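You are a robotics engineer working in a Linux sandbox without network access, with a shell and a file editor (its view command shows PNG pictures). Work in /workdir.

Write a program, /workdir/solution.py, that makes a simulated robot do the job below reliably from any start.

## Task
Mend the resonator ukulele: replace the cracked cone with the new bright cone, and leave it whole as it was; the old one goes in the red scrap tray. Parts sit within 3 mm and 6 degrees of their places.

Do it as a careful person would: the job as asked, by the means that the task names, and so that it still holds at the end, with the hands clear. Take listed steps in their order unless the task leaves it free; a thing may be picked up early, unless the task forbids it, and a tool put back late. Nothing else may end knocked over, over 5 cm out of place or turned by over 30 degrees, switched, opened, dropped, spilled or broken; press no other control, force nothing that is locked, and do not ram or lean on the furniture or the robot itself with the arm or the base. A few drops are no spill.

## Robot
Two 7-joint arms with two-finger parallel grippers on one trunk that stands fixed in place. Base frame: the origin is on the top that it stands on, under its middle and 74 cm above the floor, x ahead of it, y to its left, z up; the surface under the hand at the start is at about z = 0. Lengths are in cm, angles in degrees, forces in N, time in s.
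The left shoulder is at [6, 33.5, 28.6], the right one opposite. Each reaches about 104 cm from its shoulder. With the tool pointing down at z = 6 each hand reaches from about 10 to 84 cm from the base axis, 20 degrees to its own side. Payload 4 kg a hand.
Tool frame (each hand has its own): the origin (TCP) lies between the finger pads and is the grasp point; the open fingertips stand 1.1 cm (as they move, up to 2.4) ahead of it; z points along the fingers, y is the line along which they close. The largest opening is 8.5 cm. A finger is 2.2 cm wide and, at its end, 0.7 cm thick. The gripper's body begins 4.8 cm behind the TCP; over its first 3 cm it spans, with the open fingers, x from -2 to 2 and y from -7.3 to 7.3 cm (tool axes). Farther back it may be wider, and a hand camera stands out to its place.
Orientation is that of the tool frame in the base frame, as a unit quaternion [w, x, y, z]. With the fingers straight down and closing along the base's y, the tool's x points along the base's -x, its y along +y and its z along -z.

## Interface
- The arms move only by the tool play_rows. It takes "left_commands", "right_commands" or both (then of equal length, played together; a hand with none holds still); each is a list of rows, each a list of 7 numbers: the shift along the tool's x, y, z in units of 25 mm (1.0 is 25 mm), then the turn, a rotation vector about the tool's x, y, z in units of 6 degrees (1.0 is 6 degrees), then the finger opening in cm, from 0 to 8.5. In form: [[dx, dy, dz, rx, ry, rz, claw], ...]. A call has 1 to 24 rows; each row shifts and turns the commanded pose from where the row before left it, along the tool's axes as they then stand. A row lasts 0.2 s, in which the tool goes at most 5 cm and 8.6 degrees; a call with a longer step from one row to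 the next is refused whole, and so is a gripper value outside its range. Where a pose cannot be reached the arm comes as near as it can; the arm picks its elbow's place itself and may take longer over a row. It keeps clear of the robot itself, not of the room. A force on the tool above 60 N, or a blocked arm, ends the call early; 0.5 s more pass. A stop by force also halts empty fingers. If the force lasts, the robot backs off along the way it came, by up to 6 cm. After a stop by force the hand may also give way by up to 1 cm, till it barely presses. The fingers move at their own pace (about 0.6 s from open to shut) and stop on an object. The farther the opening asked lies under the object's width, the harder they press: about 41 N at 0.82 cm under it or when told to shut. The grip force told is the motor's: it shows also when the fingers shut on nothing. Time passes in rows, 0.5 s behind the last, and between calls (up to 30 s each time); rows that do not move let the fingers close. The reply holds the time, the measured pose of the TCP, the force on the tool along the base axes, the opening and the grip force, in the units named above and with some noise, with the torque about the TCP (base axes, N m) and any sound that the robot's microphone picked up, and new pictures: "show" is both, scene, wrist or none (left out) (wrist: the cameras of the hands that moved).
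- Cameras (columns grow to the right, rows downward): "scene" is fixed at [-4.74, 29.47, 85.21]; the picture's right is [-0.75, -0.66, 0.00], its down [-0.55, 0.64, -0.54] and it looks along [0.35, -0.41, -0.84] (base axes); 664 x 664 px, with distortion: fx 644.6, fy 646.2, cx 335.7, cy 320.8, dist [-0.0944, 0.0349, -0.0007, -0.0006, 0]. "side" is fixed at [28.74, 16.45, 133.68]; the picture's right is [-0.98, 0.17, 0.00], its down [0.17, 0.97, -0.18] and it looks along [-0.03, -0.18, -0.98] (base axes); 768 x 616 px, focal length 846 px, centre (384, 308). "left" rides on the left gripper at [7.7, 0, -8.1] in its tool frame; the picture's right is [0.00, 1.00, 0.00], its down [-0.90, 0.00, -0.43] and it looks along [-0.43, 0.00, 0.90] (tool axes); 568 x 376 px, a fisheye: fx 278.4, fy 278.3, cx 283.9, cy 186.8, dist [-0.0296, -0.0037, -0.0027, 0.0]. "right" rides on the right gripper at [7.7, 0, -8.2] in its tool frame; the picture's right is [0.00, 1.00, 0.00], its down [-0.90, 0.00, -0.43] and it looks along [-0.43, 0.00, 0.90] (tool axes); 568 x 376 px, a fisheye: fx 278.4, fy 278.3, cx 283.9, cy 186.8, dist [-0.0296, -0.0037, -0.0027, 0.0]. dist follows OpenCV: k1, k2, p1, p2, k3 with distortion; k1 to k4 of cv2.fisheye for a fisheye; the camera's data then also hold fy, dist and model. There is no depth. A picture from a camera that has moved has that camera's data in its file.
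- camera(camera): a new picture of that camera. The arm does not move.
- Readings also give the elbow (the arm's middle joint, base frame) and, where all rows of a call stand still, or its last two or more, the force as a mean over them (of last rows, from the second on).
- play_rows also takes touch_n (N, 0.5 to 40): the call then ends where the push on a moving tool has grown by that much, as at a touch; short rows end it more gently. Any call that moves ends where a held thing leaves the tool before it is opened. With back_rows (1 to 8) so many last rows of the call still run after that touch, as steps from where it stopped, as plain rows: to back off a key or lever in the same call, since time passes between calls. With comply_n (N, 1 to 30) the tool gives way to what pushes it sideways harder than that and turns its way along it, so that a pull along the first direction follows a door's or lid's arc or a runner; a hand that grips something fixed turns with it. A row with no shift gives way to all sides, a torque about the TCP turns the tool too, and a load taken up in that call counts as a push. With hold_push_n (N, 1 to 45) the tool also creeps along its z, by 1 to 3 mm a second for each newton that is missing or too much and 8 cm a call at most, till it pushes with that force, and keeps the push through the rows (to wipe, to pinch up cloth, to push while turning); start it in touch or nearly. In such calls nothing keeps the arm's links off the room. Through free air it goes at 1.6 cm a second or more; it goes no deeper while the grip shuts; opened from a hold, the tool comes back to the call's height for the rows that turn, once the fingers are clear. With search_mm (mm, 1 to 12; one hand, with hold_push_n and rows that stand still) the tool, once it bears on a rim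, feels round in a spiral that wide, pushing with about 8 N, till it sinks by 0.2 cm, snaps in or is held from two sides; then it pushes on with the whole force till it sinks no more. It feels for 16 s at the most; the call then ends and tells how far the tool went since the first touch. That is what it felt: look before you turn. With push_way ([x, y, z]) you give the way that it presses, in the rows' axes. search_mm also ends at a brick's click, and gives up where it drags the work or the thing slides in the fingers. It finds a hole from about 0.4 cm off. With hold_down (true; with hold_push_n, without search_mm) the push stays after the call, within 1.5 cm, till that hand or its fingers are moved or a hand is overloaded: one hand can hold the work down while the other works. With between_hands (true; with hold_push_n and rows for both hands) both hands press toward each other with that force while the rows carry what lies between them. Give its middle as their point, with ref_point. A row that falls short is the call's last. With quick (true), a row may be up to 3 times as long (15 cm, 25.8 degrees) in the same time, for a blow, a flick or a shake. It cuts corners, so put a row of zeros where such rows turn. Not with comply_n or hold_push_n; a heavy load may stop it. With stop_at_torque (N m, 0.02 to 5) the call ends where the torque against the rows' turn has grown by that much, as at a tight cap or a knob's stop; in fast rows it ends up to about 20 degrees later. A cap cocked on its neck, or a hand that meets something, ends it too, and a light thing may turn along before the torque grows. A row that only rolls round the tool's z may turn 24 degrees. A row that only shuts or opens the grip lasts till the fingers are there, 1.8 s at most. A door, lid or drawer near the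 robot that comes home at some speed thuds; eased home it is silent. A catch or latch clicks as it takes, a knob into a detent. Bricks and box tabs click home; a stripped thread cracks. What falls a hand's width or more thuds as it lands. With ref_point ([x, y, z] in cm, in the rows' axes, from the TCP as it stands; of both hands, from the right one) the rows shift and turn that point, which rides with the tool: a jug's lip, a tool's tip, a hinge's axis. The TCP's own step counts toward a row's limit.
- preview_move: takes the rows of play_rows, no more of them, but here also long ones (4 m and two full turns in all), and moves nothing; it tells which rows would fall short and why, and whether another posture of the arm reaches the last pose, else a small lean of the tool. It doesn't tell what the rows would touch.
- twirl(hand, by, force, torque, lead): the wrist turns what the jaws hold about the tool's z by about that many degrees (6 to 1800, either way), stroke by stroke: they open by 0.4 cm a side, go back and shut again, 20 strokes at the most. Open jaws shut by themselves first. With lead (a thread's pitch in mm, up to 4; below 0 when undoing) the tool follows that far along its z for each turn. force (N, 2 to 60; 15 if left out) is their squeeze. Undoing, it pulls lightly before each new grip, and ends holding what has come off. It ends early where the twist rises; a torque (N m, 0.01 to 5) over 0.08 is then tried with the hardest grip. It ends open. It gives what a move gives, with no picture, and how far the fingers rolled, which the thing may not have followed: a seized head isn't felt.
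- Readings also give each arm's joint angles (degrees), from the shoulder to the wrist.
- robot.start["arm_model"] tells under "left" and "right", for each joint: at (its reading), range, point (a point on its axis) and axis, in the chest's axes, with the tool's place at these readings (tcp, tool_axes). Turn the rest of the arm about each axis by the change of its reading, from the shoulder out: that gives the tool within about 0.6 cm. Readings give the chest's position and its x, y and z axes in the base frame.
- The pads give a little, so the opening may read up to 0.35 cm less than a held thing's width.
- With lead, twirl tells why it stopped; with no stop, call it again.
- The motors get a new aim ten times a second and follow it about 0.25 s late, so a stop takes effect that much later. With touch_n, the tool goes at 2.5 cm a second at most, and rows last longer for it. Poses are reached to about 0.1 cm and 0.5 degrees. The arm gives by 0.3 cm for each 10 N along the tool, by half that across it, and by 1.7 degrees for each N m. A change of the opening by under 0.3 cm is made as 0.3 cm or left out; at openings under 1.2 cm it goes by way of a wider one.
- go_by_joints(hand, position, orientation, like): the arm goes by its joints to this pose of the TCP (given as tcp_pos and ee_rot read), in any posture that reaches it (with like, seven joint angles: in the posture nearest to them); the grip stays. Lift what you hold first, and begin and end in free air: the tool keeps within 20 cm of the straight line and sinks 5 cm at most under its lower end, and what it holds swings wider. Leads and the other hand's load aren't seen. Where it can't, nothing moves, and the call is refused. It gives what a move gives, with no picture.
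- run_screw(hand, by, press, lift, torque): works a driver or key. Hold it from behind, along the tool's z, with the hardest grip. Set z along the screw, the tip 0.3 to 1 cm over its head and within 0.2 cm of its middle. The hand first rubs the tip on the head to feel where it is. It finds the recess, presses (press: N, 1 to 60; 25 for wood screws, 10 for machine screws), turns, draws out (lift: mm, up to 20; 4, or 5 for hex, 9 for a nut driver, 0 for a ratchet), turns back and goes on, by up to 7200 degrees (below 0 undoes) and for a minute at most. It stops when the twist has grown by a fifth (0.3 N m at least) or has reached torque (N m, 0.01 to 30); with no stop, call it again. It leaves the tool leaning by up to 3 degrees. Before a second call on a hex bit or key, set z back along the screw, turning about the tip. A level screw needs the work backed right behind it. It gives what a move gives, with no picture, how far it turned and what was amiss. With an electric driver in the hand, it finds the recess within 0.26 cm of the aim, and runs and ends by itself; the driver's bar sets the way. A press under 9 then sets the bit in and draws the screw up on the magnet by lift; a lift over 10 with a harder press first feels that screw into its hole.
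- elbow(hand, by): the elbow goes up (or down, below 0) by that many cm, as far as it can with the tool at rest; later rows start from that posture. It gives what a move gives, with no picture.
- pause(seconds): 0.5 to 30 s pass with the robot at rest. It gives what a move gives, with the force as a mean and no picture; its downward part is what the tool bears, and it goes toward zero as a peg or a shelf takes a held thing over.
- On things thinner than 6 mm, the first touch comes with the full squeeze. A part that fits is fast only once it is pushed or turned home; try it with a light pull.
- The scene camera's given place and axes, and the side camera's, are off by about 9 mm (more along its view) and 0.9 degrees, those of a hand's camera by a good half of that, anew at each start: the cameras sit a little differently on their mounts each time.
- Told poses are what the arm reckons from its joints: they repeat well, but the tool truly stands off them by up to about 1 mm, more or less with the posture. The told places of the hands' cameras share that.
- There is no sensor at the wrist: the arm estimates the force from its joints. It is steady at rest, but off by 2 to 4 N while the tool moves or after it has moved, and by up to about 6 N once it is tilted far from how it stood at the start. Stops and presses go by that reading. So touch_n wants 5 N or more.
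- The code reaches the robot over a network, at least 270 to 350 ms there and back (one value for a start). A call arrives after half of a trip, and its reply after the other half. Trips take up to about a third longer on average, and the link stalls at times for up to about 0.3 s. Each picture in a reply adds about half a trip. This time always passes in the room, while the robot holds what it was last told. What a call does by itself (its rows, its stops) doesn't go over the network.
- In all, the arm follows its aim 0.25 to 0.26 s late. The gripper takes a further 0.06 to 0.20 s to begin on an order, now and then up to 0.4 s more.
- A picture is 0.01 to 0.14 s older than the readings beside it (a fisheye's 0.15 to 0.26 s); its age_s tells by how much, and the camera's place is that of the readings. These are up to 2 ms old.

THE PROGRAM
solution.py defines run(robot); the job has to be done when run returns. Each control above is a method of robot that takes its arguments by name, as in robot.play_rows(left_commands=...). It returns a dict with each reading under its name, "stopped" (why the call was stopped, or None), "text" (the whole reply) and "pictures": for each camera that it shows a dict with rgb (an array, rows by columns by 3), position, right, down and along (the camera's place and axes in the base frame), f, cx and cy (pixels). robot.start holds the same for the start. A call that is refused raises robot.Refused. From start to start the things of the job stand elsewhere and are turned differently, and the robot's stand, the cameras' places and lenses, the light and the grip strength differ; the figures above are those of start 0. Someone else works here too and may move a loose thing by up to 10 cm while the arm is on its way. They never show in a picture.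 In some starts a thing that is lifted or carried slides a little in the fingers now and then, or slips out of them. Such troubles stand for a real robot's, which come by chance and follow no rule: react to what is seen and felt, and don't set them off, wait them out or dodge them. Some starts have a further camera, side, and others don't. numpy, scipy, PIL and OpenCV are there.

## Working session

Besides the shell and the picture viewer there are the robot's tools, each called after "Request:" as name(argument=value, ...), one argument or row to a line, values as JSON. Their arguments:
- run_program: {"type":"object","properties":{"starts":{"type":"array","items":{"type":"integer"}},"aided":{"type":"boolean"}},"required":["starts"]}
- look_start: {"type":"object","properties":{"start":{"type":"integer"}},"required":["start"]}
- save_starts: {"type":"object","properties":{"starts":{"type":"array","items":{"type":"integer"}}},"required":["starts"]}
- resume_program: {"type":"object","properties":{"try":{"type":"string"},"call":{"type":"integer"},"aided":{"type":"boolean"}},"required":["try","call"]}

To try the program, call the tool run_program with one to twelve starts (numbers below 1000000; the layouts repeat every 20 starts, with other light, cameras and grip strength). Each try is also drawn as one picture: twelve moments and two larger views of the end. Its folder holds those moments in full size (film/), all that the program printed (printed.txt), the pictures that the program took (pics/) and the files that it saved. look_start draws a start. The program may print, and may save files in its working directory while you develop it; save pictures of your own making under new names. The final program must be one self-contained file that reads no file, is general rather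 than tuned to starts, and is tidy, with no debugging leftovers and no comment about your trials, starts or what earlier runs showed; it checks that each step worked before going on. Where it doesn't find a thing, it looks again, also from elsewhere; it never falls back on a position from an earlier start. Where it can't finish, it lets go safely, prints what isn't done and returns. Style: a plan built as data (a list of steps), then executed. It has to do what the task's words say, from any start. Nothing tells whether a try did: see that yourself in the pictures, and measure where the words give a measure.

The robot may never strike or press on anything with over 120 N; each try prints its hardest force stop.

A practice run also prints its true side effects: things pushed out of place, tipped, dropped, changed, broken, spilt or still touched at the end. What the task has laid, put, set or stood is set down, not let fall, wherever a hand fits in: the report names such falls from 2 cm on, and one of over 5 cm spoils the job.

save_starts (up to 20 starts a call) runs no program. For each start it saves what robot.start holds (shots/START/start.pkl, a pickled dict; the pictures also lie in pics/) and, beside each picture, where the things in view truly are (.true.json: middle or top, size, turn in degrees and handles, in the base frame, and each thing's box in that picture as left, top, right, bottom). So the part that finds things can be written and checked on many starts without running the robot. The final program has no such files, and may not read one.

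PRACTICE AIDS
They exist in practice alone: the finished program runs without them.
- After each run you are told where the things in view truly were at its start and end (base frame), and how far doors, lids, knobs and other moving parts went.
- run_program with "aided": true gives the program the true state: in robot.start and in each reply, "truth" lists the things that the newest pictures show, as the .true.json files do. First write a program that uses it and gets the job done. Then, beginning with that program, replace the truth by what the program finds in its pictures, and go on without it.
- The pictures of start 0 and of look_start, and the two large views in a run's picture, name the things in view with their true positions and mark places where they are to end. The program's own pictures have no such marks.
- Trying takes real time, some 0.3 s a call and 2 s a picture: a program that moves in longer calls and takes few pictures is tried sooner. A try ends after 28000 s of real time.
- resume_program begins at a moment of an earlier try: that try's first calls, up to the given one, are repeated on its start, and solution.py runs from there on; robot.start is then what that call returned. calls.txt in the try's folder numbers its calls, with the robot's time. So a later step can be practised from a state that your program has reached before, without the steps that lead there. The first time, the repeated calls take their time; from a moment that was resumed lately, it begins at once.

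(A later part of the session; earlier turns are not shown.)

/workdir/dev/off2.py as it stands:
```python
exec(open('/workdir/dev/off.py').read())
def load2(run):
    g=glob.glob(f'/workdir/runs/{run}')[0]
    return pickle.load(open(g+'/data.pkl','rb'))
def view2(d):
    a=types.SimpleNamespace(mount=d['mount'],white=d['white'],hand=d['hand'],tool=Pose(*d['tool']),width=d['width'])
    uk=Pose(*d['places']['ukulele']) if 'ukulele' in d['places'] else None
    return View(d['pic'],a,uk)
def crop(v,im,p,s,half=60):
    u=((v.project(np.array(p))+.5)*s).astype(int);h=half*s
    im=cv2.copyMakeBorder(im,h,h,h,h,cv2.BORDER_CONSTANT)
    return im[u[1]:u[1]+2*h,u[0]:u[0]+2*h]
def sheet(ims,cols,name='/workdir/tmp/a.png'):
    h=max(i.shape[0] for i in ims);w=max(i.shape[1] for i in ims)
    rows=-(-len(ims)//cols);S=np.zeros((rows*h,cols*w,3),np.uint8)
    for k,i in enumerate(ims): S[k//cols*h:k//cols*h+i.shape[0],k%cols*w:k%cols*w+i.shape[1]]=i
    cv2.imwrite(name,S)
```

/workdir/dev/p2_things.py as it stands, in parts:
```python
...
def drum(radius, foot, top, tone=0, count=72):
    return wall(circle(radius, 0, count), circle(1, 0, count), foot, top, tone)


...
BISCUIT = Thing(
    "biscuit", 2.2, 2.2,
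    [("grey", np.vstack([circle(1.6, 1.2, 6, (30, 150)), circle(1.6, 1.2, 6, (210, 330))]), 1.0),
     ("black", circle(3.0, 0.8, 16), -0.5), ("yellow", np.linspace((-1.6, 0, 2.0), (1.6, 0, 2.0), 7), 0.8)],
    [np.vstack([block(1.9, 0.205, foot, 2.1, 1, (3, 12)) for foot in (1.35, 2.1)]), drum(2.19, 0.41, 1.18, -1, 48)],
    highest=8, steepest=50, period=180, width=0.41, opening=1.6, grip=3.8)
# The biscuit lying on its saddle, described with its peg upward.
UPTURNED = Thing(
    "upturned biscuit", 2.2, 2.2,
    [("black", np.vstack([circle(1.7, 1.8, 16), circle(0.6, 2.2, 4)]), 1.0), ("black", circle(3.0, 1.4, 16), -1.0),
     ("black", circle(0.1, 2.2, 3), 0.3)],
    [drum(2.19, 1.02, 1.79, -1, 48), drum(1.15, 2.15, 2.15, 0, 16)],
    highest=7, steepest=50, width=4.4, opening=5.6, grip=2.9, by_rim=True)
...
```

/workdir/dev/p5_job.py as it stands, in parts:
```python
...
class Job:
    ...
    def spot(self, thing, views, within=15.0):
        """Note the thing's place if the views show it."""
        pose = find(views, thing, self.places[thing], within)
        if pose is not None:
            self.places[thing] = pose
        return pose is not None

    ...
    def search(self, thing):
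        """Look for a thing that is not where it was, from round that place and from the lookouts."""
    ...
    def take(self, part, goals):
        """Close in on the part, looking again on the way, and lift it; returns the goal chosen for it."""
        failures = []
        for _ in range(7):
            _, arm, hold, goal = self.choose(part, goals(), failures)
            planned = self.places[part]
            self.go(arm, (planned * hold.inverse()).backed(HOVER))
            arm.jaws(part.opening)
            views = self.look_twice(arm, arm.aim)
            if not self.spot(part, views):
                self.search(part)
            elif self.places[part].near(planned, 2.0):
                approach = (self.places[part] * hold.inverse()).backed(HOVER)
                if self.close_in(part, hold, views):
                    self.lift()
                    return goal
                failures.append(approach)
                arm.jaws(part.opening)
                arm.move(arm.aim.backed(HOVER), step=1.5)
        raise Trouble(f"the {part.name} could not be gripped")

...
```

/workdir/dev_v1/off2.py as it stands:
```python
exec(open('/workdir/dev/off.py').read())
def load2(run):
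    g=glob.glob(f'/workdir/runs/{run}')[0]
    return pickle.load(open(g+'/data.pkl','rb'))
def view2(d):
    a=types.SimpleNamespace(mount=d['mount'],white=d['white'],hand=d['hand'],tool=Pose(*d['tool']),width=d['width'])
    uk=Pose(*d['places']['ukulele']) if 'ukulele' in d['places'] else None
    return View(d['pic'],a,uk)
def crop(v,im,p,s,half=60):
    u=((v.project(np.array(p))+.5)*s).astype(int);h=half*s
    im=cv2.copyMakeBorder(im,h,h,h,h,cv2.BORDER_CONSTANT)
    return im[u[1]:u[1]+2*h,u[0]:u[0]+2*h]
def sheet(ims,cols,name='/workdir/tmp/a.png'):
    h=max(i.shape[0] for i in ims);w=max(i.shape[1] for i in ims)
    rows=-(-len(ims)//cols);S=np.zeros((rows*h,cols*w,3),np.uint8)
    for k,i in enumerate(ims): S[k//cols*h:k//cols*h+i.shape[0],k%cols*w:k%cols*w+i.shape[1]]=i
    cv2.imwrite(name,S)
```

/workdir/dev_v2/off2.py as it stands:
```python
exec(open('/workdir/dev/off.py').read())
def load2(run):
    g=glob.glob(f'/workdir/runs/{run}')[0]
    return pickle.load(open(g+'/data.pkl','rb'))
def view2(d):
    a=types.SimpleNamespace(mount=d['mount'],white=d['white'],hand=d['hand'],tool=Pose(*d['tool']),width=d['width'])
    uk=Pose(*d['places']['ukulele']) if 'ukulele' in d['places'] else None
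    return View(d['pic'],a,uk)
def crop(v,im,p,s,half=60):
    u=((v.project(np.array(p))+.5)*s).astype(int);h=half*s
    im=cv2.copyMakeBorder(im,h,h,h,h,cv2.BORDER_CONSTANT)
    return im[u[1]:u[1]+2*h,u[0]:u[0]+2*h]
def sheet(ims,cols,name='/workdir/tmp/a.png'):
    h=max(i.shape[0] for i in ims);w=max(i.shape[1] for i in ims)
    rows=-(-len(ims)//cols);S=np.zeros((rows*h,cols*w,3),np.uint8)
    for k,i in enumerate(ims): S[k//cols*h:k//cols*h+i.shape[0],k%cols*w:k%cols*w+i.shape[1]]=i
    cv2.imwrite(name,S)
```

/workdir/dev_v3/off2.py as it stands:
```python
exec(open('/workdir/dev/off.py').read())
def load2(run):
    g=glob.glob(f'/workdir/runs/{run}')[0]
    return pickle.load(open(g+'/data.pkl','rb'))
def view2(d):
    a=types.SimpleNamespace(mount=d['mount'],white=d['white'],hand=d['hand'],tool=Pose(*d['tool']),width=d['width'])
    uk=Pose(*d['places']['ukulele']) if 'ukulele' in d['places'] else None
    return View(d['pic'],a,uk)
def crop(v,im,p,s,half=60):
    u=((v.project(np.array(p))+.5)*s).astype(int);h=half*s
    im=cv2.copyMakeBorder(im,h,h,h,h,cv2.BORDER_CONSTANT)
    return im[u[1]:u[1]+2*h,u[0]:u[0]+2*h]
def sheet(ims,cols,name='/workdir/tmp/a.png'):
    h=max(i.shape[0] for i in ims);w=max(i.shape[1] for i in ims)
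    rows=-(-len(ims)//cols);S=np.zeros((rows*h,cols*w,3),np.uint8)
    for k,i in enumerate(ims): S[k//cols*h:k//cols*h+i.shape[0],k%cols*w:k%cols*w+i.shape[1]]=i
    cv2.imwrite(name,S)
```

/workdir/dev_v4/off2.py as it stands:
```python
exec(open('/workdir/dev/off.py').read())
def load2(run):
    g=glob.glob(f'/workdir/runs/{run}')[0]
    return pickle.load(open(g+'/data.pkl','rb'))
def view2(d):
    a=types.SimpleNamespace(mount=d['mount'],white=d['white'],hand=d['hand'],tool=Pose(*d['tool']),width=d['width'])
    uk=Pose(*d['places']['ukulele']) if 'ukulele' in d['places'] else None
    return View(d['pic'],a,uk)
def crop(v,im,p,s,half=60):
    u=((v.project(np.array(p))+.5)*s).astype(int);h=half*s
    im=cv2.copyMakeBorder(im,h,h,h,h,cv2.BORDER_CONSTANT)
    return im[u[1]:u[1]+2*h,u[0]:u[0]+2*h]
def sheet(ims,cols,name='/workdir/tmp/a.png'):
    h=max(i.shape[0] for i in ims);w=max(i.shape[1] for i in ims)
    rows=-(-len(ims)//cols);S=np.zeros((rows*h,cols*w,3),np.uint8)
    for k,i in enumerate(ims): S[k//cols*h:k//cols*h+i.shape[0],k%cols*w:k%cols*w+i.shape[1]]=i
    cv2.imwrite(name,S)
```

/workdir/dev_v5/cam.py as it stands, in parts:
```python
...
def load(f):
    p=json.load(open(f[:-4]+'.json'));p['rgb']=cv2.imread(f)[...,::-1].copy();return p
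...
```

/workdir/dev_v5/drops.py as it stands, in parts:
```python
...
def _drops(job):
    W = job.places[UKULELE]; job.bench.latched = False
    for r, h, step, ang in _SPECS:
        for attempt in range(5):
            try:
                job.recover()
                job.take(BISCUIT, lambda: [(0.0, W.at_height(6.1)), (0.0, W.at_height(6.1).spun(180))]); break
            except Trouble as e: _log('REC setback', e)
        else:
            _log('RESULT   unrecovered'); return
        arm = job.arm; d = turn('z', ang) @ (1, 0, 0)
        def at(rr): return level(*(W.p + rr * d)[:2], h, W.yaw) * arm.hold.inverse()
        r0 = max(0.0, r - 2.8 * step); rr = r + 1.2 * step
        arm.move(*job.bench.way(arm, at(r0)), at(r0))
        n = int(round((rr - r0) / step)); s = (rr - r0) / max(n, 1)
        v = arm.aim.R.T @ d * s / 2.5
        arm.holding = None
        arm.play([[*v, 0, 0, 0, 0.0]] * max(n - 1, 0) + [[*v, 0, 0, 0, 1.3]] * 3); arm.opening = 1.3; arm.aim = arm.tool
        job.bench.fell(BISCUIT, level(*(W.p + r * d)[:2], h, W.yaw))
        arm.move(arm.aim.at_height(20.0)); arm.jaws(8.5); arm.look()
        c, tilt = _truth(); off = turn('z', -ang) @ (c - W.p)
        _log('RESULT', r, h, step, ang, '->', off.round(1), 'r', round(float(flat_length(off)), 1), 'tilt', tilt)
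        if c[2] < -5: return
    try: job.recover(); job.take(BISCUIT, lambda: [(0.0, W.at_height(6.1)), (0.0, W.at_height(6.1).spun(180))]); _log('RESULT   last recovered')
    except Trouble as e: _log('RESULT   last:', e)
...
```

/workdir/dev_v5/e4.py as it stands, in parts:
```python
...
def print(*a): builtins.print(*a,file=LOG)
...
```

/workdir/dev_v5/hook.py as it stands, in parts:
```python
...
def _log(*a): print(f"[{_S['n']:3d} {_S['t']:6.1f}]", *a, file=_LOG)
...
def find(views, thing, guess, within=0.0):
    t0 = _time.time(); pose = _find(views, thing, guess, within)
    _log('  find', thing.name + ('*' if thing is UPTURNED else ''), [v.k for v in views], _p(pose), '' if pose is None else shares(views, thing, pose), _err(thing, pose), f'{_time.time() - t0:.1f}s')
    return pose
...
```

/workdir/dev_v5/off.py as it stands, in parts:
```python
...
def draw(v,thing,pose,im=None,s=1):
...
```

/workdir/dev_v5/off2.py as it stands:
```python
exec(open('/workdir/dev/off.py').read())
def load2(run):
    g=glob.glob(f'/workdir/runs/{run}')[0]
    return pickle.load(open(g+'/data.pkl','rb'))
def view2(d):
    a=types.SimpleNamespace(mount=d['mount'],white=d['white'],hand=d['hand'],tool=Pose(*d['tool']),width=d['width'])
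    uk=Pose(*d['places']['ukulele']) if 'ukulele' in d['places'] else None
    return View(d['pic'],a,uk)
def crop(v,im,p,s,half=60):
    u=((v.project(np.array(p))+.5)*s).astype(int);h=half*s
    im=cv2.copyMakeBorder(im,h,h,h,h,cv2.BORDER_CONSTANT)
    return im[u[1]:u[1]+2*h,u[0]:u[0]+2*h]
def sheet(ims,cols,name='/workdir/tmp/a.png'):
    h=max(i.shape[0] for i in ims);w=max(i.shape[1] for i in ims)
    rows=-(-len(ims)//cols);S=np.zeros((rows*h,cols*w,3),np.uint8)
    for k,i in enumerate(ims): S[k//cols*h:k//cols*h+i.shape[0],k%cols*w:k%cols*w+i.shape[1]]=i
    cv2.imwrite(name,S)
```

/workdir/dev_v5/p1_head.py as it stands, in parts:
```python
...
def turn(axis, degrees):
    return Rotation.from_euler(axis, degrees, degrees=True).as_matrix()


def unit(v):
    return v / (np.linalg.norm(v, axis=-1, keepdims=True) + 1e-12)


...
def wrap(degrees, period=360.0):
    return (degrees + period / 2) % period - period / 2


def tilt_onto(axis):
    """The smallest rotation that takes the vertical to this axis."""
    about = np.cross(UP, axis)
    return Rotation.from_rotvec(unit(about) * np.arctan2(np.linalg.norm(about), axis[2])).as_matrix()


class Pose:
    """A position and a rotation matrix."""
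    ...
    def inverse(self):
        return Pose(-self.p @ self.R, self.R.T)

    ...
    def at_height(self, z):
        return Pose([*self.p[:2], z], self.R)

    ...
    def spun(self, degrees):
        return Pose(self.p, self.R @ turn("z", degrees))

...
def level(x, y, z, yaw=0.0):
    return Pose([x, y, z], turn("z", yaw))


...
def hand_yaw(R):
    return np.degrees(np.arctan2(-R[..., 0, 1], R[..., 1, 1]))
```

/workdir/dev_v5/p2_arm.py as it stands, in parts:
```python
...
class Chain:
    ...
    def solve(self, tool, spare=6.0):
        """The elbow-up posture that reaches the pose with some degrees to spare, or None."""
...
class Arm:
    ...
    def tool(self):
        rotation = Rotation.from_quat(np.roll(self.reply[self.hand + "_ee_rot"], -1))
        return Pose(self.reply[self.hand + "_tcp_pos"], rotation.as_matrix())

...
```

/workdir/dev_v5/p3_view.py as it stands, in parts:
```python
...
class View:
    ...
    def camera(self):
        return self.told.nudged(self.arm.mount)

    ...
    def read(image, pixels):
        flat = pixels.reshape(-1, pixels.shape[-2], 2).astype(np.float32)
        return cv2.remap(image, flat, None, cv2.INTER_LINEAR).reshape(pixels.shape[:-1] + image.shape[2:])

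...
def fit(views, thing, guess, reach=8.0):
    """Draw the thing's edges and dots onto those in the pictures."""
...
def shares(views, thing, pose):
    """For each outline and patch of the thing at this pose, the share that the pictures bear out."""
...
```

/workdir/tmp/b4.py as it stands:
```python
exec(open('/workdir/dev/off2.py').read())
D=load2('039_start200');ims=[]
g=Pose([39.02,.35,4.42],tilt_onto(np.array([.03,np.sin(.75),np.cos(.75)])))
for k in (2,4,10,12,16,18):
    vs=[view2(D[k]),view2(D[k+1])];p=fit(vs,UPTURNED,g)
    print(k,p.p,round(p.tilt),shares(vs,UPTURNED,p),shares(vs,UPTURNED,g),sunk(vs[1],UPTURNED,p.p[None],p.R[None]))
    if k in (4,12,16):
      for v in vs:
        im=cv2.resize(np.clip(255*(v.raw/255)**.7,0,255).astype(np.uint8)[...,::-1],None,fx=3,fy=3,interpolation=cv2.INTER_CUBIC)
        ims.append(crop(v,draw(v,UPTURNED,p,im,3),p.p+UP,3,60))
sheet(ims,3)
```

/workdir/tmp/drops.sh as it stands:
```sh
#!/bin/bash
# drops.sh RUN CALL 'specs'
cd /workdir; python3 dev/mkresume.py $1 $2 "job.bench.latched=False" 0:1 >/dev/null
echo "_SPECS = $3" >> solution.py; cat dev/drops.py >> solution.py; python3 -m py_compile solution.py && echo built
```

View /workdir/tmp/a.png

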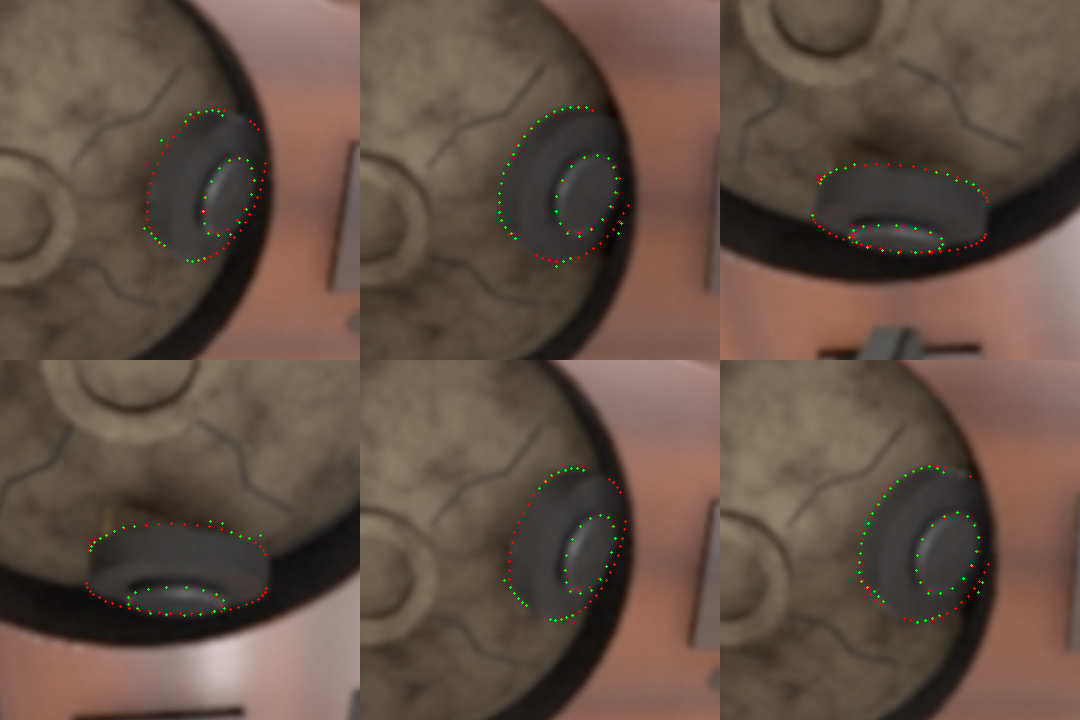

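```bash
cd /workdir && sed -i 's/\[drum(2.19, 1.02, 1.79, -1, 48), drum/[drum(2.19, 1.02, 1.79, 0, 48), drum/; s/drum(2.19, 0.41, 1.18, -1, 48)\]/drum(2.19, 0.41, 1.18, 0, 48)]/' dev/p2_things.py && python3 tmp/b4.py && cat > tmp/b5.py <<'E'
import sys
exec(open('/workdir/dev/off2.py').read())
from collections import Counter
res=Counter();E=[]
for run in sys.argv[1:]:
    D=load2(run)
    for k in range(10,len(D)-1,2):
        a,b=D[k],D[k+1]
        if a['hand']!=b['hand'] or a['holding'] or b['holding'] or 'ukulele' not in a['places']: continue
        vs=[view2(a),view2(b)];t=b['truth'].get('bridge biscuit')
        if t is None: continue
        guess=level(*(vs[-1].tool.p[:2]+(3,3)),0)
        out=[]
        for th in (BISCUIT,UPTURNED):
            p=find(vs,th,guess,30.)
            e=None if p is None else np.linalg.norm(p([0,0,1.1])-t['centre'])
            out.append('none' if e is None else 'ok' if e<.5 and (t['tilt']>90)==(th is UPTURNED) else 'FALSE')
            if out[-1]=='ok':E.append(e)
            if out[-1]=='FALSE' and out[0]!='ok': print(run,k,th.name,p.p,round(p.tilt),t['centre'],shares(vs,th,p))
        res[tuple(out)]+=1
print(res,np.percentile(E,[50,90,100]))
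E
(python3 tmp/b5.py 037_start300 037_start302 037_start304 037_start309 > tmp/o1 & python3 tmp/b5.py 037_start301 037_start303 037_start306 037_start310 > tmp/o2; wait); cat tmp/o1 tmp/o2
```

```text
2 [39.01  0.39  4.52] 40 [0.75 0.93 0.93 0.93 1.  ] [0.49 0.5  0.94 0.92 1.  ] [-0.4]
4 [39.01  0.31  4.29] 42 [0.68 0.79 1.   0.85 1.  ] [0.52 0.59 0.99 0.86 1.  ] [-0.13]
10 [39.05  0.32  4.31] 42 [0.69 0.76 1.   0.83 1.  ] [0.64 0.56 1.   0.84 1.  ] [-0.14]
12 [38.96  0.4   4.42] 39 [0.71 0.9  0.99 0.5  1.  ] [0.37 0.5  0.99 0.35 1.  ] [-0.33]
16 [39.04  0.3   4.36] 42 [0.71 0.76 1.   0.83 1.  ] [0.57 0.56 1.   0.85 1.  ] [-0.19]
18 [38.96  0.4   4.38] 39 [0.68 0.87 1.   0.47 1.  ] [0.4  0.56 1.   0.36 1.  ] [-0.27]
037_start300 52 upturned biscuit [66.06 21.2   5.39] 43 [39.7, -4.4, 7.2] [0.79 0.61 0.79 0.88 0.88]
037_start302 44 biscuit [32.98  4.58  7.43] 47 [34.9, 4.0, 7.6] [0.52 0.44 0.95 0.58 1.  ]
037_start302 52 upturned biscuit [52.9  54.67  5.16] 6 [34.8, -9.5, 7.2] [0.64 0.66 0.85 0.51 0.88]
037_start304 52 upturned biscuit [57.92 61.54  3.83] 7 [39.6, -4.5, 7.2] [0.64 0.66 0.84 0.55 0.88]
037_start309 30 upturned biscuit [59.06 22.99  4.89] 34 [35.1, 3.9, 7.6] [0.78 0.68 0.37 0.74 0.88]
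037_start309 60 upturned biscuit [61.03 17.35  6.34] 47 [34.8, -9.5, 7.2] [0.95 0.71 0.57 0.87 0.84]
037_start309 72 upturned biscuit [65.95 11.93  0.29] 42 [34.8, -9.5, 7.2] [0.84 0.47 0.38 0.98 0.99]
Counter({('none', 'none'): 34, ('ok', 'none'): 31, ('none', 'FALSE'): 6, ('FALSE', 'none'): 1, ('ok', 'FALSE'): 1}) [0.12 0.21 0.33]
037_start303 36 biscuit [48.17 16.95  0.79] 11 [39.9, 8.9, 7.6] [0.97 0.57 0.8  0.77 0.5 ]
Counter({('ok', 'none'): 39, ('none', 'none'): 34, ('FALSE', 'none'): 1}) [0.11 0.21 0.31]
```

```bash
cd /workdir && sed -i 's/drum(2.19, 0.41, 1.18, 0, 48)\]/drum(2.19, 0.41, 1.18, -1, 48)]/' dev/p2_things.py && cat > tmp/b6.py <<'E'
exec(open('/workdir/dev/off2.py').read())
OLD=replace(UPTURNED,outlines=[drum(2.19,1.02,1.79,-1,48),UPTURNED.outlines[1]]);ims=[]
for run,k in (('037_start300',52),('037_start302',52),('037_start304',52),('037_start309',30),('037_start309',60),('037_start309',72)):
    D=load2(run);vs=[view2(D[k]),view2(D[k+1])];rooms=pickle.load(open(f'/workdir/runs/{run}/state.pkl','rb'))['rooms']
    guess=level(*(vs[-1].tool.p[:2]+(3,3)),0)
    for th in (OLD,UPTURNED):
        p=find(vs,th,guess,30.)
        if p is not None:
            print(run,k,th is OLD,p.p,'room',rooms[int(p.p[0]+10.5),int(p.p[1]+70.5)],'dist',np.linalg.norm(p.p-vs[1].camera.p).round())
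            if th is UPTURNED: ims.append(crop(vs[1],draw(vs[1],th,p,None,3),p.p,3,50))
sheet(ims,3)
E
python3 tmp/b6.py
```

```text
037_start300 52 True [66.09 21.16  5.35] room 0.0 dist 22.0
037_start300 52 False [66.06 21.2   5.39] room 0.0 dist 22.0
037_start302 52 True [52.82 53.66  5.6 ] room 8.0 dist 32.0
037_start302 52 False [52.9  54.67  5.16] room 7.0 dist 33.0
037_start304 52 True [57.91 61.71  3.71] room 5.0 dist 38.0
037_start304 52 False [57.92 61.54  3.83] room 5.0 dist 38.0
037_start309 30 False [59.06 22.99  4.89] room 5.0 dist 44.0
037_start309 60 True [61.01 17.35  6.37] room 0.0 dist 20.0
037_start309 60 False [61.03 17.35  6.34] room 0.0 dist 20.0
037_start309 72 True [65.91 11.19  0.31] room 0.0 dist 38.0
037_start309 72 False [65.95 11.93  0.29] room 0.0 dist 37.0
```

View /workdir/tmp/a.png

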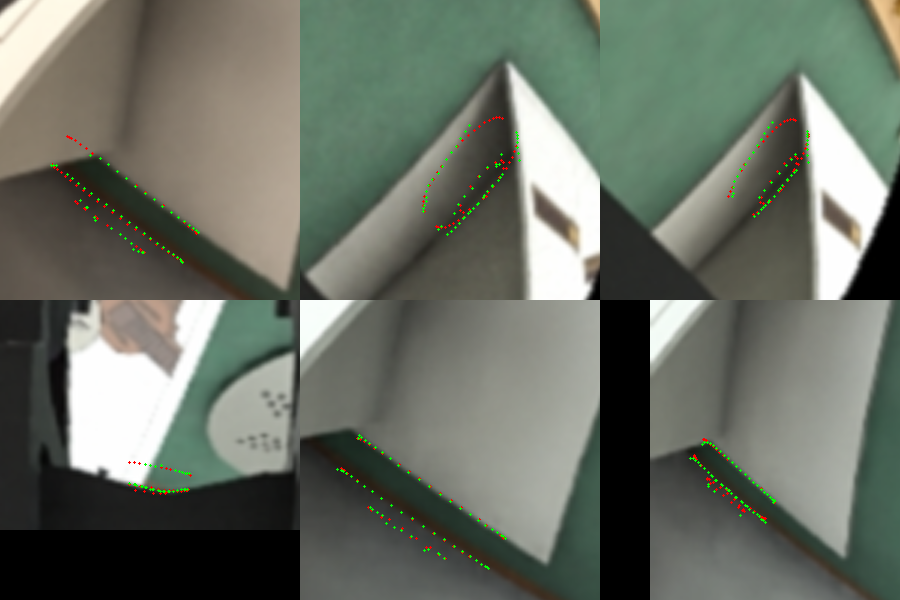

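```bash
cd /workdir && cat > tmp/sub.py <<'E'
def sub(p,*pairs):
    s=open(p).read()
    for a,b in pairs:
        assert s.count(a)==1,(a,s.count(a))
        s=s.replace(a,b)
    open(p,'w').write(s)
E
python3 - <<'E'
exec(open('tmp/sub.py').read())
sub('dev/p5_job.py',
 ("""            if not self.spot(part, views):
                self.search(part)
            elif""","""            if not self.spot(part, views):
                failures.append(arm.aim)
                self.search(part)
            elif"""))
E
python3 dev/mkresume.py 038_start200 98 "job.bench.latched=False; P[BISCUIT]=level(39.5,1.5,5.3,0)" 4:5
```

```text
1571 ../solution.py
```

Request:
resume_program(
  try="038_start200",
  call=164,
  aided=true,
)

```text
start 200: the program ran to its end; ended at 472 s after 82 calls; force stops 0; side effects: none; picture: runs/040_start200/film.png
truly, at the start (base frame, cm): bright cone middle [27.3, 16.5, 1.6], turned -90.0 degrees; bridge biscuit middle [39.8, -4.5, 7.2], turned -90.0 degrees; cover plate middle [39.8, -4.5, 7.4], turned -90.0 degrees; cracked cone middle [39.8, -4.5, 5.0], turned -90.0 degrees; red scrap tray top [31.3, -28.0, 0.4], turned 90.0 degrees; red scrap tray middle [31.3, -28.0, 1.0], turned -90.0 degrees; resonator ukulele middle [39.8, 14.5, 3.5], turned -90.0 degrees; ukulele leaflet middle [62.6, 2.9, 13.3], turned -91.0 degrees
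truly, at the end (base frame, cm): bright cone middle [27.3, 16.5, 1.6], turned -90.0 degrees; bridge biscuit middle [39.9, 9.0, 7.6], turned -65.0 degrees; cover plate middle [58.1, 40.0, 2.0], turned -60.0 degrees; cracked cone middle [39.8, -4.5, 5.0], turned -90.0 degrees; red scrap tray top [31.3, -28.0, 0.4], turned 90.0 degrees; resonator ukulele middle [39.8, 14.6, 3.5], turned -90.0 degrees; ukulele leaflet middle [62.6, 2.9, 13.3], turned -91.0 degrees; red scrap tray middle [31.3, -28.0, 1.0], turned -90.0 degrees
setback (lift off the biscuit): the biscuit has tumbled over
```

```bash
cd /workdir && d=$(ls -d runs/* | tail -1); echo $d; sed -E 's/ +/ /g' $d/log.txt | grep -v 'None' | cut -c1-175 | head -60
```

```text
runs/040_start200
[ 0 0.0] SET_ASIDE biscuit
[ 0 0.0] TAKE biscuit
[ 0 0.0] choose left cost 0.4 yaw -0 lean 0 -> [39.83 8.94 6.5 ] tilt 0.0 yaw 0.0 0.1s
[ 7 314.9] SEARCH biscuit
[ 13 326.1] find upturned biscuit* [2, 3] [38.96 0.32 4.54] tilt 42.2 yaw -0.0 [0.72 0.81 0.94 0.93 1. ] err [-0.03 -0.05 0.05] true tilt 137 yaw 149 1.0s
[ 17 334.4] find upturned biscuit* [4, 5] [39.01 0.29 4.5 ] tilt 43.0 yaw -0.0 [0.71 0.76 1. 0.82 1. ] err [-0.01 -0.06 0. ] true tilt 137 yaw 149 0.0s
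[ 17 334.4] !! search the biscuit has tumbled over
[ 17 334.4] !! take the biscuit has tumbled over
[ 17 334.4] !! set_aside the biscuit has tumbled over
[ 17 334.4] PRINT setback (lift off the biscuit): the biscuit has tumbled over
[ 17 334.4] FREE_HAND
[ 17 334.4] TURN_OVER
[ 17 334.4] TAKE upturned biscuit
[ 17 334.4] choose left cost 3.8 yaw 88 lean 45 -> [39.01 0.29 4.5 ] tilt 43.0 yaw -0.0 0.1s
[ 23 346.4] find upturned biscuit* [6, 7] [38.97 0.35 4.43] tilt 41.0 yaw -0.0 [0.7 0.9 1. 0.56 1. ] err [-0.03 -0.03 -0.04] true tilt 137 yaw 149 0.1s
[ 25 350.0] find upturned biscuit* [8] [38.92 0.32 4.44] tilt 42.6 yaw -0.0 [0.79 0.66 0.94 0.39 1. ] err [-0.07 -0.05 -0.05] true tilt 137 yaw 149 0.6s
[ 25 350.0] find upturned biscuit* [6, 7, 8] [38.93 0.37 4.36] tilt 41.4 yaw -0.0 [0.74 0.79 0.98 0.5 1. ] err [-0.06 -0.01 -0.11] true tilt 137 yaw 149 0.1s
[ 29 357.4] grip 8 [0.29 0.03 2.86] tilt 45.0 w 4.39 err [-0.04 -0.08 -0.23] true tilt 135 yaw 150
[ 48 418.5] FREE_HAND
[ 48 418.5] PUT
[ 50 426.3] grip 8 [ 0.01 -0.07 2.1 ] tilt 0.2 w 4.39 err [-0.06 -0.01 0.22] true tilt 3 yaw 25
[ 52 428.5] grip 8 [ 0.01 -0.07 2.1 ] tilt 0.2 w 4.39 err [-0.02 -0.07 0.28] true tilt 3 yaw 25
[ 54 431.7] lower [39.83 8.94 6.5 ] 0.30 HIGH
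[ 54 431.7] release [39.78 8.91 6.8 ] tilt 0.1 yaw -0.2 err [-0.02 -0.09 0.2 ] true tilt 3 yaw 25
[ 57 436.1] PRINT done: recover from the setback
[ 57 436.1] SET_ASIDE biscuit
[ 57 436.1] TAKE biscuit
[ 57 436.1] choose right cost 0.0 yaw -0 lean 0 -> [39.83 8.94 6.5 ] tilt 0.0 yaw -0.2 0.1s
[ 63 444.3] find biscuit [9, 10] [39.72 8.97 6.65] tilt 0.0 yaw 25.0 [0.85 0.65 1. 0.74 1. ] err [-0.08 -0.03 0.15] true tilt 0 yaw 25 0.2s
[ 63 444.3] choose right cost 0.5 yaw 25 lean 0 -> [39.83 8.94 6.5 ] tilt 0.0 yaw 25.0 0.0s
[ 68 452.2] find biscuit [11, 12] [39.71 8.96 6.66] tilt 0.0 yaw 25.1 [0.84 0.72 1. 0.71 1. ] err [-0.09 -0.04 0.16] true tilt 0 yaw 25 0.2s
[ 70 455.9] find biscuit [13] [39.73 8.98 6.56] tilt 0.0 yaw 25.0 [0.98 0.7 0.93 0.68 1. ] err [-0.07 -0.02 0.06] true tilt 0 yaw 25 0.1s
[ 70 455.9] find biscuit [11, 12, 13] [39.71 8.96 6.63] tilt 0.0 yaw 25.1 [0.89 0.73 0.98 0.7 1. ] err [-0.09 -0.04 0.13] true tilt 0 yaw 25 0.1s
[ 74 462.0] grip 13 [ 0.06 -0.01 3.82] tilt 0.1 w 0.39 err [-0.08 -0.09 0.15] true tilt 0 yaw 25
[ 74 462.0] PUT
[ 75 463.7] grip 13 [ 0.06 -0.01 3.82] tilt 0.1 w 0.39 err [-0.11 -0.04 0.09] true tilt 0 yaw 25
[ 77 467.1] lower [39.83 8.94 6.5 ] 0.14 
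[ 77 467.1] release [39.76 8.95 6.64] tilt 0.0 yaw 25.1 err [-0.14 -0.05 0.14] true tilt 0 yaw 25
[ 81 471.8] find biscuit [14] [39.72 8.96 6.7 ] tilt 0.0 yaw 25.5 [0.93 0.66 1. 0.7 1. ] err [-0.18 -0.04 0.2 ] true tilt 0 yaw 25 0.1s
[ 81 471.8] PRINT done: lift off the biscuit
```

```bash
cd /workdir && python3 - <<'E'
exec(open('tmp/sub.py').read())
sub('dev/drops.py',("r0 = max(0.0, r - 2.8 * step)","r0 = np.clip(r - 2.8 * step, 0, 13.5)"),
("job.take(BISCUIT, lambda: [(0.0, W.at_height(6.1)), (0.0, W.at_height(6.1).spun(180))]); break","job.take(BISCUIT, lambda: [(0.0, W.at_height(6.1)), (0.0, W.at_height(6.1).spun(180))]); _log('RESULT   ok'); break"),
("        def at(rr): return level(*(W.p + rr * d)[:2], h, W.yaw) * arm.hold.inverse()\n",
 "        sp = min((0, 180), key=lambda a: abs(wrap(hand_yaw((W.spun(a) * arm.hold.inverse()).R) - hand_yaw(arm.aim.R)))\n                 + 999 * (arm.chain.solve(W.at_height(h).spun(a) * arm.hold.inverse()) is None))\n        def at(rr): return level(*(W.p + rr * d)[:2], h, W.yaw + sp) * arm.hold.inverse()\n"))
E
tmp/drops.sh 030_start200 65 '[(r,7.6,s,90) for r,s in ((6.0,2),(7.0,-2),(6.5,2),(8.0,-2),(7.0,2),(6.0,-2),(7.5,2),(9.0,-2),(8.5,2),(10.0,-2),(9.5,2),(5.0,2),(4.0,2))]'
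```

```text
built
```

Request:
resume_program(
  try="030_start200",
  call=65,
  aided=true,
)

```text
start 200: the program ran to its end; ended at 360 s after 108 calls; force stops 0; side effects: none; picture: runs/041_start200/film.png
truly, at the start (base frame, cm): bright cone middle [27.3, 16.5, 1.6], turned -90.0 degrees; bridge biscuit middle [39.8, -4.5, 7.2], turned -90.0 degrees; cover plate middle [39.8, -4.5, 7.4], turned -90.0 degrees; cracked cone middle [39.8, -4.5, 5.0], turned -90.0 degrees; red scrap tray top [31.3, -28.0, 0.4], turned 90.0 degrees; red scrap tray middle [31.3, -28.0, 1.0], turned -90.0 degrees; resonator ukulele middle [39.8, 14.5, 3.5], turned -90.0 degrees; ukulele leaflet middle [62.6, 2.9, 13.3], turned -91.0 degrees
truly, at the end (base frame, cm): bright cone middle [27.3, 16.5, 1.6], turned -90.0 degrees; bridge biscuit middle [40.0, 2.3, 6.2], turned -74.0 degrees; cover plate middle [58.1, 40.0, 2.0], turned -60.0 degrees; cracked cone middle [39.9, -4.4, 5.0], turned -90.0 degrees; red scrap tray top [31.3, -28.0, 0.4], turned 90.0 degrees; resonator ukulele middle [39.9, 14.8, 3.5], turned -90.0 degrees; ukulele leaflet middle [62.6, 2.9, 13.3], turned -91.0 degrees; red scrap tray middle [31.3, -28.0, 1.0], turned -90.0 degrees
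```

```bash
cd /workdir && d=$(ls -d runs/* | tail -1); echo $d; grep -E 'RESULT|REC|GRIP|limit' $d/log.txt | sed -E 's/ +/ /g' | cut -c1-150 | head -60
```

```text
runs/041_start200
[ 14 155.1] RESULT ok
[ 19 162.2] RESULT 6.0 7.6 2 90 -> [6.7 0. 6.2] r 6.7 tilt 65
[ 75 283.2] REC setback the biscuit is nowhere to be seen
[ 97 332.5] GRIP FAILED width 0.0 tcp in part [-0.13 0.45 6.1 ] force [0.5, 0.2, -1.1]
[101 345.6] REC setback the right hand did not get there: stopped in row 16 (right hand): the arm was blocked (upper arm on something outside); the co
[104 355.4] REC setback the right hand did not get there: stopped in row 11 (right hand): the arm was blocked (upper arm on something outside); the co
[106 358.0] REC setback the right hand did not get there: stopped in row 3 (right hand): the arm was blocked (upper arm on something outside); the com
[107 359.4] REC setback the right hand did not get there: stopped in row 3 (right hand): the arm was blocked (upper arm on something outside); the com
[107 359.4] RESULT unrecovered
```

```bash
cd /workdir && sed -E 's/ +/ /g' runs/041_start200/log.txt | grep -vE 'upturned.*None' | cut -c1-190 | sed -n '9,50p'; cat > tmp/b7.py <<'E'
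exec(open('/workdir/dev/off2.py').read())
D=load2('041_start200');ims=[]
for k in (3,4,5,7,len(D)-3,len(D)-2):
        v=view2(D[k]);t=D[k]['truth']['bridge biscuit']
        s=3;im=cv2.resize(D[k]['pic']['rgb'][...,::-1],None,fx=s,fy=s,interpolation=cv2.INTER_CUBIC)
        im=np.clip(255*(im/255.)**0.7,0,255).astype(np.uint8)
        ims.append(crop(v,im,t['centre'],s,55))
sheet(ims,3)
E
python3 tmp/b7.py
```

```text
[ 19 162.2] RESULT 6.0 7.6 2 90 -> [6.7 0. 6.2] r 6.7 tilt 65
[ 19 162.2] FREE_HAND
[ 19 162.2] TAKE biscuit
[ 19 162.2] choose left cost 0.3 yaw -0 lean 0 -> [39.81 -4.56 6.1 ] tilt 0.0 yaw -0.1 0.0s
[ 25 171.5] find biscuit [4, 5] None 1.3s
[ 25 171.5] SEARCH biscuit
[ 31 182.4] find biscuit [6, 7] None 1.8s
[ 36 193.9] find biscuit [8, 9] [40.35 1.84 4.58] tilt 24.7 yaw 8.7 [0.78 0.34 0.5 0.99 1. ] err [ 0.29 -0.64 -0.62] true tilt 65 yaw 22 1.5s
[ 40 202.3] find biscuit [10, 11] None 1.3s
[ 45 215.6] find biscuit [12, 13] None 1.2s
[ 51 230.2] find biscuit [14, 15] None 1.7s
[ 61 253.0] find biscuit [16, 17] None 1.2s
[ 61 253.0] find upturned biscuit* [16, 17] [75.77 7.05 4.35] tilt 22.2 yaw -0.1 [0.53 0.87 0.49 0.85 0.88] err [36.39 4.93 -0.83] true tilt 65 yaw 22 1.0s
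[ 66 263.8] find biscuit [18, 19] None 1.4s
[ 71 275.7] find biscuit [20, 21] [40.44 1.93 4.44] tilt 24.5 yaw 7.2 [0.63 0.41 0.47 0.98 1. ] err [ 0.38 -0.54 -0.76] true tilt 65 yaw 22 1.1s
[ 75 283.2] find biscuit [22, 23] None 1.5s
[ 75 283.2] !! search the biscuit is nowhere to be seen
[ 75 283.2] !! take the biscuit is nowhere to be seen
[ 75 283.2] REC setback the biscuit is nowhere to be seen
[ 75 283.2] FREE_HAND
[ 75 283.2] TAKE biscuit
[ 75 283.2] choose right cost 0.4 yaw -0 lean 0 -> [39.81 -4.56 6.1 ] tilt 0.0 yaw -0.1 0.0s
[ 81 294.5] find biscuit [24, 25] [40.14 2.06 4.95] tilt 24.6 yaw 6.8 [0.68 0.32 0.43 1. 1. ] err [ 0.08 -0.42 -0.25] true tilt 65 yaw 22 1.4s
[ 81 294.5] choose right cost 6.4 yaw -170 lean 0 -> [39.81 -4.56 6.1 ] tilt 0.0 yaw 179.9 0.0s
[ 87 312.2] find biscuit [26, 27] [39.82 3.13 5.56] tilt 64.4 yaw 9.7 [0.68 0.69 0.48 0.96 1. ] err [-0.03 0.04 -0.17] true tilt 65 yaw 22 1.3s
[ 87 312.2] choose right cost 12.5 yaw -156 lean 0 -> [39.81 -4.56 6.1 ] tilt 0.0 yaw 179.9 0.0s
[ 92 322.5] find biscuit [28, 29] [39.92 2.96 5.93] tilt 64.0 yaw 8.2 [0.71 0.47 1. 0.87 1. ] err [ 0.06 -0.12 0.21] true tilt 65 yaw 22 1.7s
[ 94 327.5] find biscuit [30] [39.87 3.25 5.9 ] tilt 69.5 yaw 8.8 [0.74 0.49 0.93 0.81 0.87] err [-0.05 0.12 0.08] true tilt 69 yaw 27 0.9s
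[ 94 327.5] find biscuit [28, 29, 30] [39.91 2.95 5.99] tilt 64.5 yaw 10.4 [0.67 0.38 0.98 0.83 1. ] err [ 0.01 -0.15 0.26] true tilt 69 yaw 27 0.1s
[ 97 332.5] GRIP FAILED width 0.0 tcp in part [-0.13 0.45 6.1 ] force [0.5, 0.2, -1.1]
[ 99 335.9] choose right cost 16.8 yaw 23 lean 15 -> [39.81 -4.56 6.1 ] tilt 0.0 yaw -0.1 0.0s
[101 345.6] text play_rows ['the right upper arm leant on something, up to 28 N', 'stopped in row 16 (right hand): the arm was blocked (upper arm on something outside); the commanded pose is
[101 345.6] !! take the right hand did not get there: stopped in row 16 (right hand): the arm was blocked (upper arm on something outside); the commanded pose is now the measured one
[101 345.6] REC setback the right hand did not get there: stopped in row 16 (right hand): the arm was blocked (upper arm on something outside); the commanded pose is now the measured one
[101 345.6] FREE_HAND
[102 346.8] text play_rows ['the right upper arm leant on something, up to 22 N'] [39.92 0.05 15.96]
[102 346.8] TAKE biscuit
[102 346.8] choose right cost 11.5 yaw -157 lean 0 -> [39.81 -4.56 6.1 ] tilt 0.0 yaw 179.9 0.0s
[103 352.5] text play_rows ['the right upper arm leant on something, up to 13 N'] [40.11 3.85 14.49]
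[104 355.4] text play_rows ['the right upper arm leant on something, up to 25 N', 'stopped in row 11 (right hand): the arm was blocked (upper arm on something outside); the commanded pose is
[104 355.4] !! take the right hand did not get there: stopped in row 11 (right hand): the arm was blocked (upper arm on something outside); the commanded pose is now the measured one
[104 355.4] REC setback the right hand did not get there: stopped in row 11 (right hand): the arm was blocked (upper arm on something outside); the commanded pose is now the measured one
```

View /workdir/tmp/a.png

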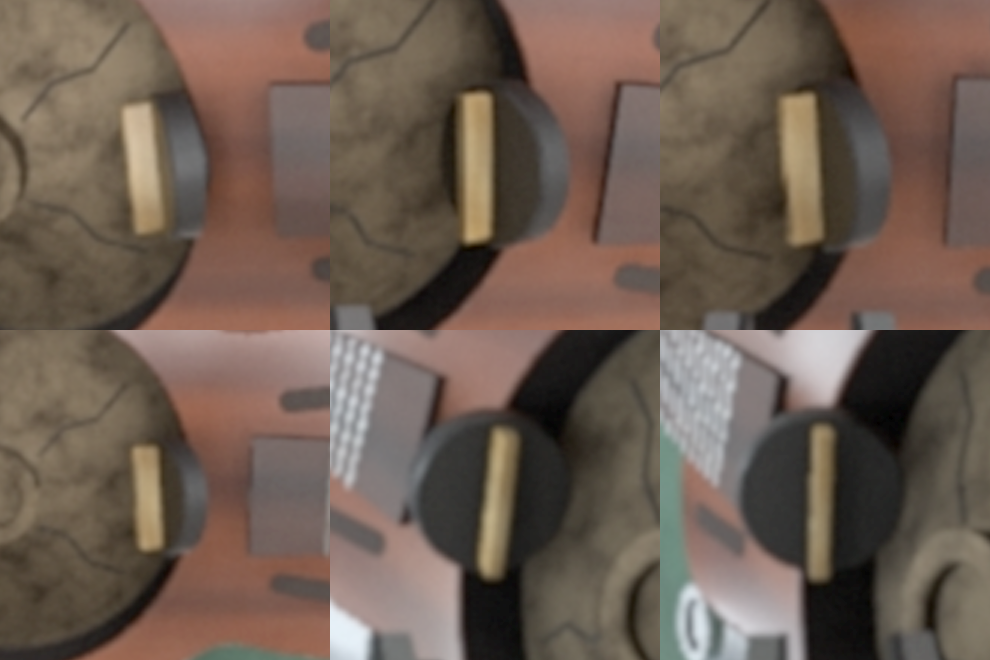

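```bash
cd /workdir && sed -i 's/highest=8, steepest=50, period=180, width=0.41/highest=8, steepest=85, period=180, width=0.41/' dev/p2_things.py && cat > tmp/b8.py <<'E'
exec(open('/workdir/dev/off2.py').read())
D=load2('041_start200')
g=level(39.8,1.5,5.3,0)
for k in range(4,30,2):
    vs=[view2(D[k]),view2(D[k+1])];t0=time.time();p=find(vs,BISCUIT,g,15.);t=D[k+1]['truth']['bridge biscuit']
    q=fit(vs,BISCUIT,Pose([39.9,3.05,5.75],tilt_onto(unit(np.array([0,-.9,.42])))@turn('z',9)))
    print(k,vs[1].tool.p,None if p is None else (p([0,0,1.1])-t['centre'],round(p.tilt),shares(vs,BISCUIT,p)),'| true',round(q.tilt),shares(vs,BISCUIT,q),'%.1f'%(time.time()-t0))
E
python3 tmp/b8.py | sed 's/array//g'; sed -n '/def topple/,/^    def [a-z_]*(self/p' dev_v4/p5_job.py | head -30
```

```text
4 [39.91  1.5  17.08] None | true 63 [0.6  0.49 0.   1.   1.  ] 1.5
6 [39.77  1.41 27.28] None | true 62 [0.79 0.45 0.05 1.   1.  ] 1.8
8 [33.98 18.01 32.92] (([ 0.3 , -0.66, -0.65]), 24, ([0.78, 0.35, 0.5 , 0.99, 1.  ])) | true 62 [0.74 0.5  0.26 0.78 1.  ] 1.3
10 [40.3   1.9  18.57] None | true 64 [0.71 0.46 0.   0.99 1.  ] 1.1
12 [46.04 36.02 32.97] None | true 65 [0.5 0.5 0.5 0.5 0.5] 1.5
14 [24.04 -5.05 32.97] None | true 68 [0.74 0.54 0.11 1.   1.  ] 1.5
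16 [26.96 -4.98 33.  ] (([ 0.09, -0.23, -0.16]), 23, ([0.57, 0.5 , 0.44, 0.98, 1.  ])) | true 63 [0.74 0.65 0.29 1.   1.  ] 1.8
18 [ 41.97 -13.99  32.99] None | true 64 [0.79 0.64 0.27 1.   1.  ] 1.3
20 [29.95 11.95 32.99] (([ 0.39, -0.55, -0.77]), 25, ([0.63, 0.41, 0.47, 0.98, 1.  ])) | true 73 [0.7  0.59 0.01 0.82 1.  ] 1.3
22 [40.4   1.93 18.37] None | true 64 [0.7  0.31 0.06 0.92 0.97] 1.2
24 [39.8   1.45 17.03] None | true 75 [0.69 0.37 0.   0.83 1.  ] 1.6
26 [37.4  -1.99 15.68] None | true 64 [0.68 0.7  0.48 0.96 1.  ] 1.6
28 [39.34 -7.52 10.66] (([ 0.05, -0.12,  0.2 ]), 64, ([0.71, 0.48, 1.  , 0.87, 1.  ])) | true 64 [0.71 0.48 1.   0.87 1.  ] 1.7
    def topple(self):
        """Sweep the shut fingertips across the top of the standing biscuit, so that it lies down."""
        pose = self.places[STANDING]
        sweeps = [[pose.spun(way) * hand_down([x, 0, 3.5 + fingertip(0.0)], yaw) for x in (-2.3, 1.0)]
                  for way in (0, 180) for yaw in (90, -90)]
        options = [(arm, sweep) for arm, sweep in product(self.arms, sweeps) if reaches(arm, sweep[0])]
        if not options:
            raise Trouble("no hand gets to the standing biscuit")
        arm, (start, end) = min(options, key=lambda option: self.strains(*option, STANDING).sum())
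        self.go(arm, start.backed(HOVER))
        arm.jaws(0.0)
        arm.move(start, step=0.8, touch=TOUCH)
        arm.move(end.at_height(arm.aim.p[2]), step=0.3, touch=TOUCH)
        arm.move(arm.aim.backed(HOVER), step=1.5)
        del self.places[STANDING]
        self.bench.fell(BISCUIT, end)

    def turn_over(self):
```

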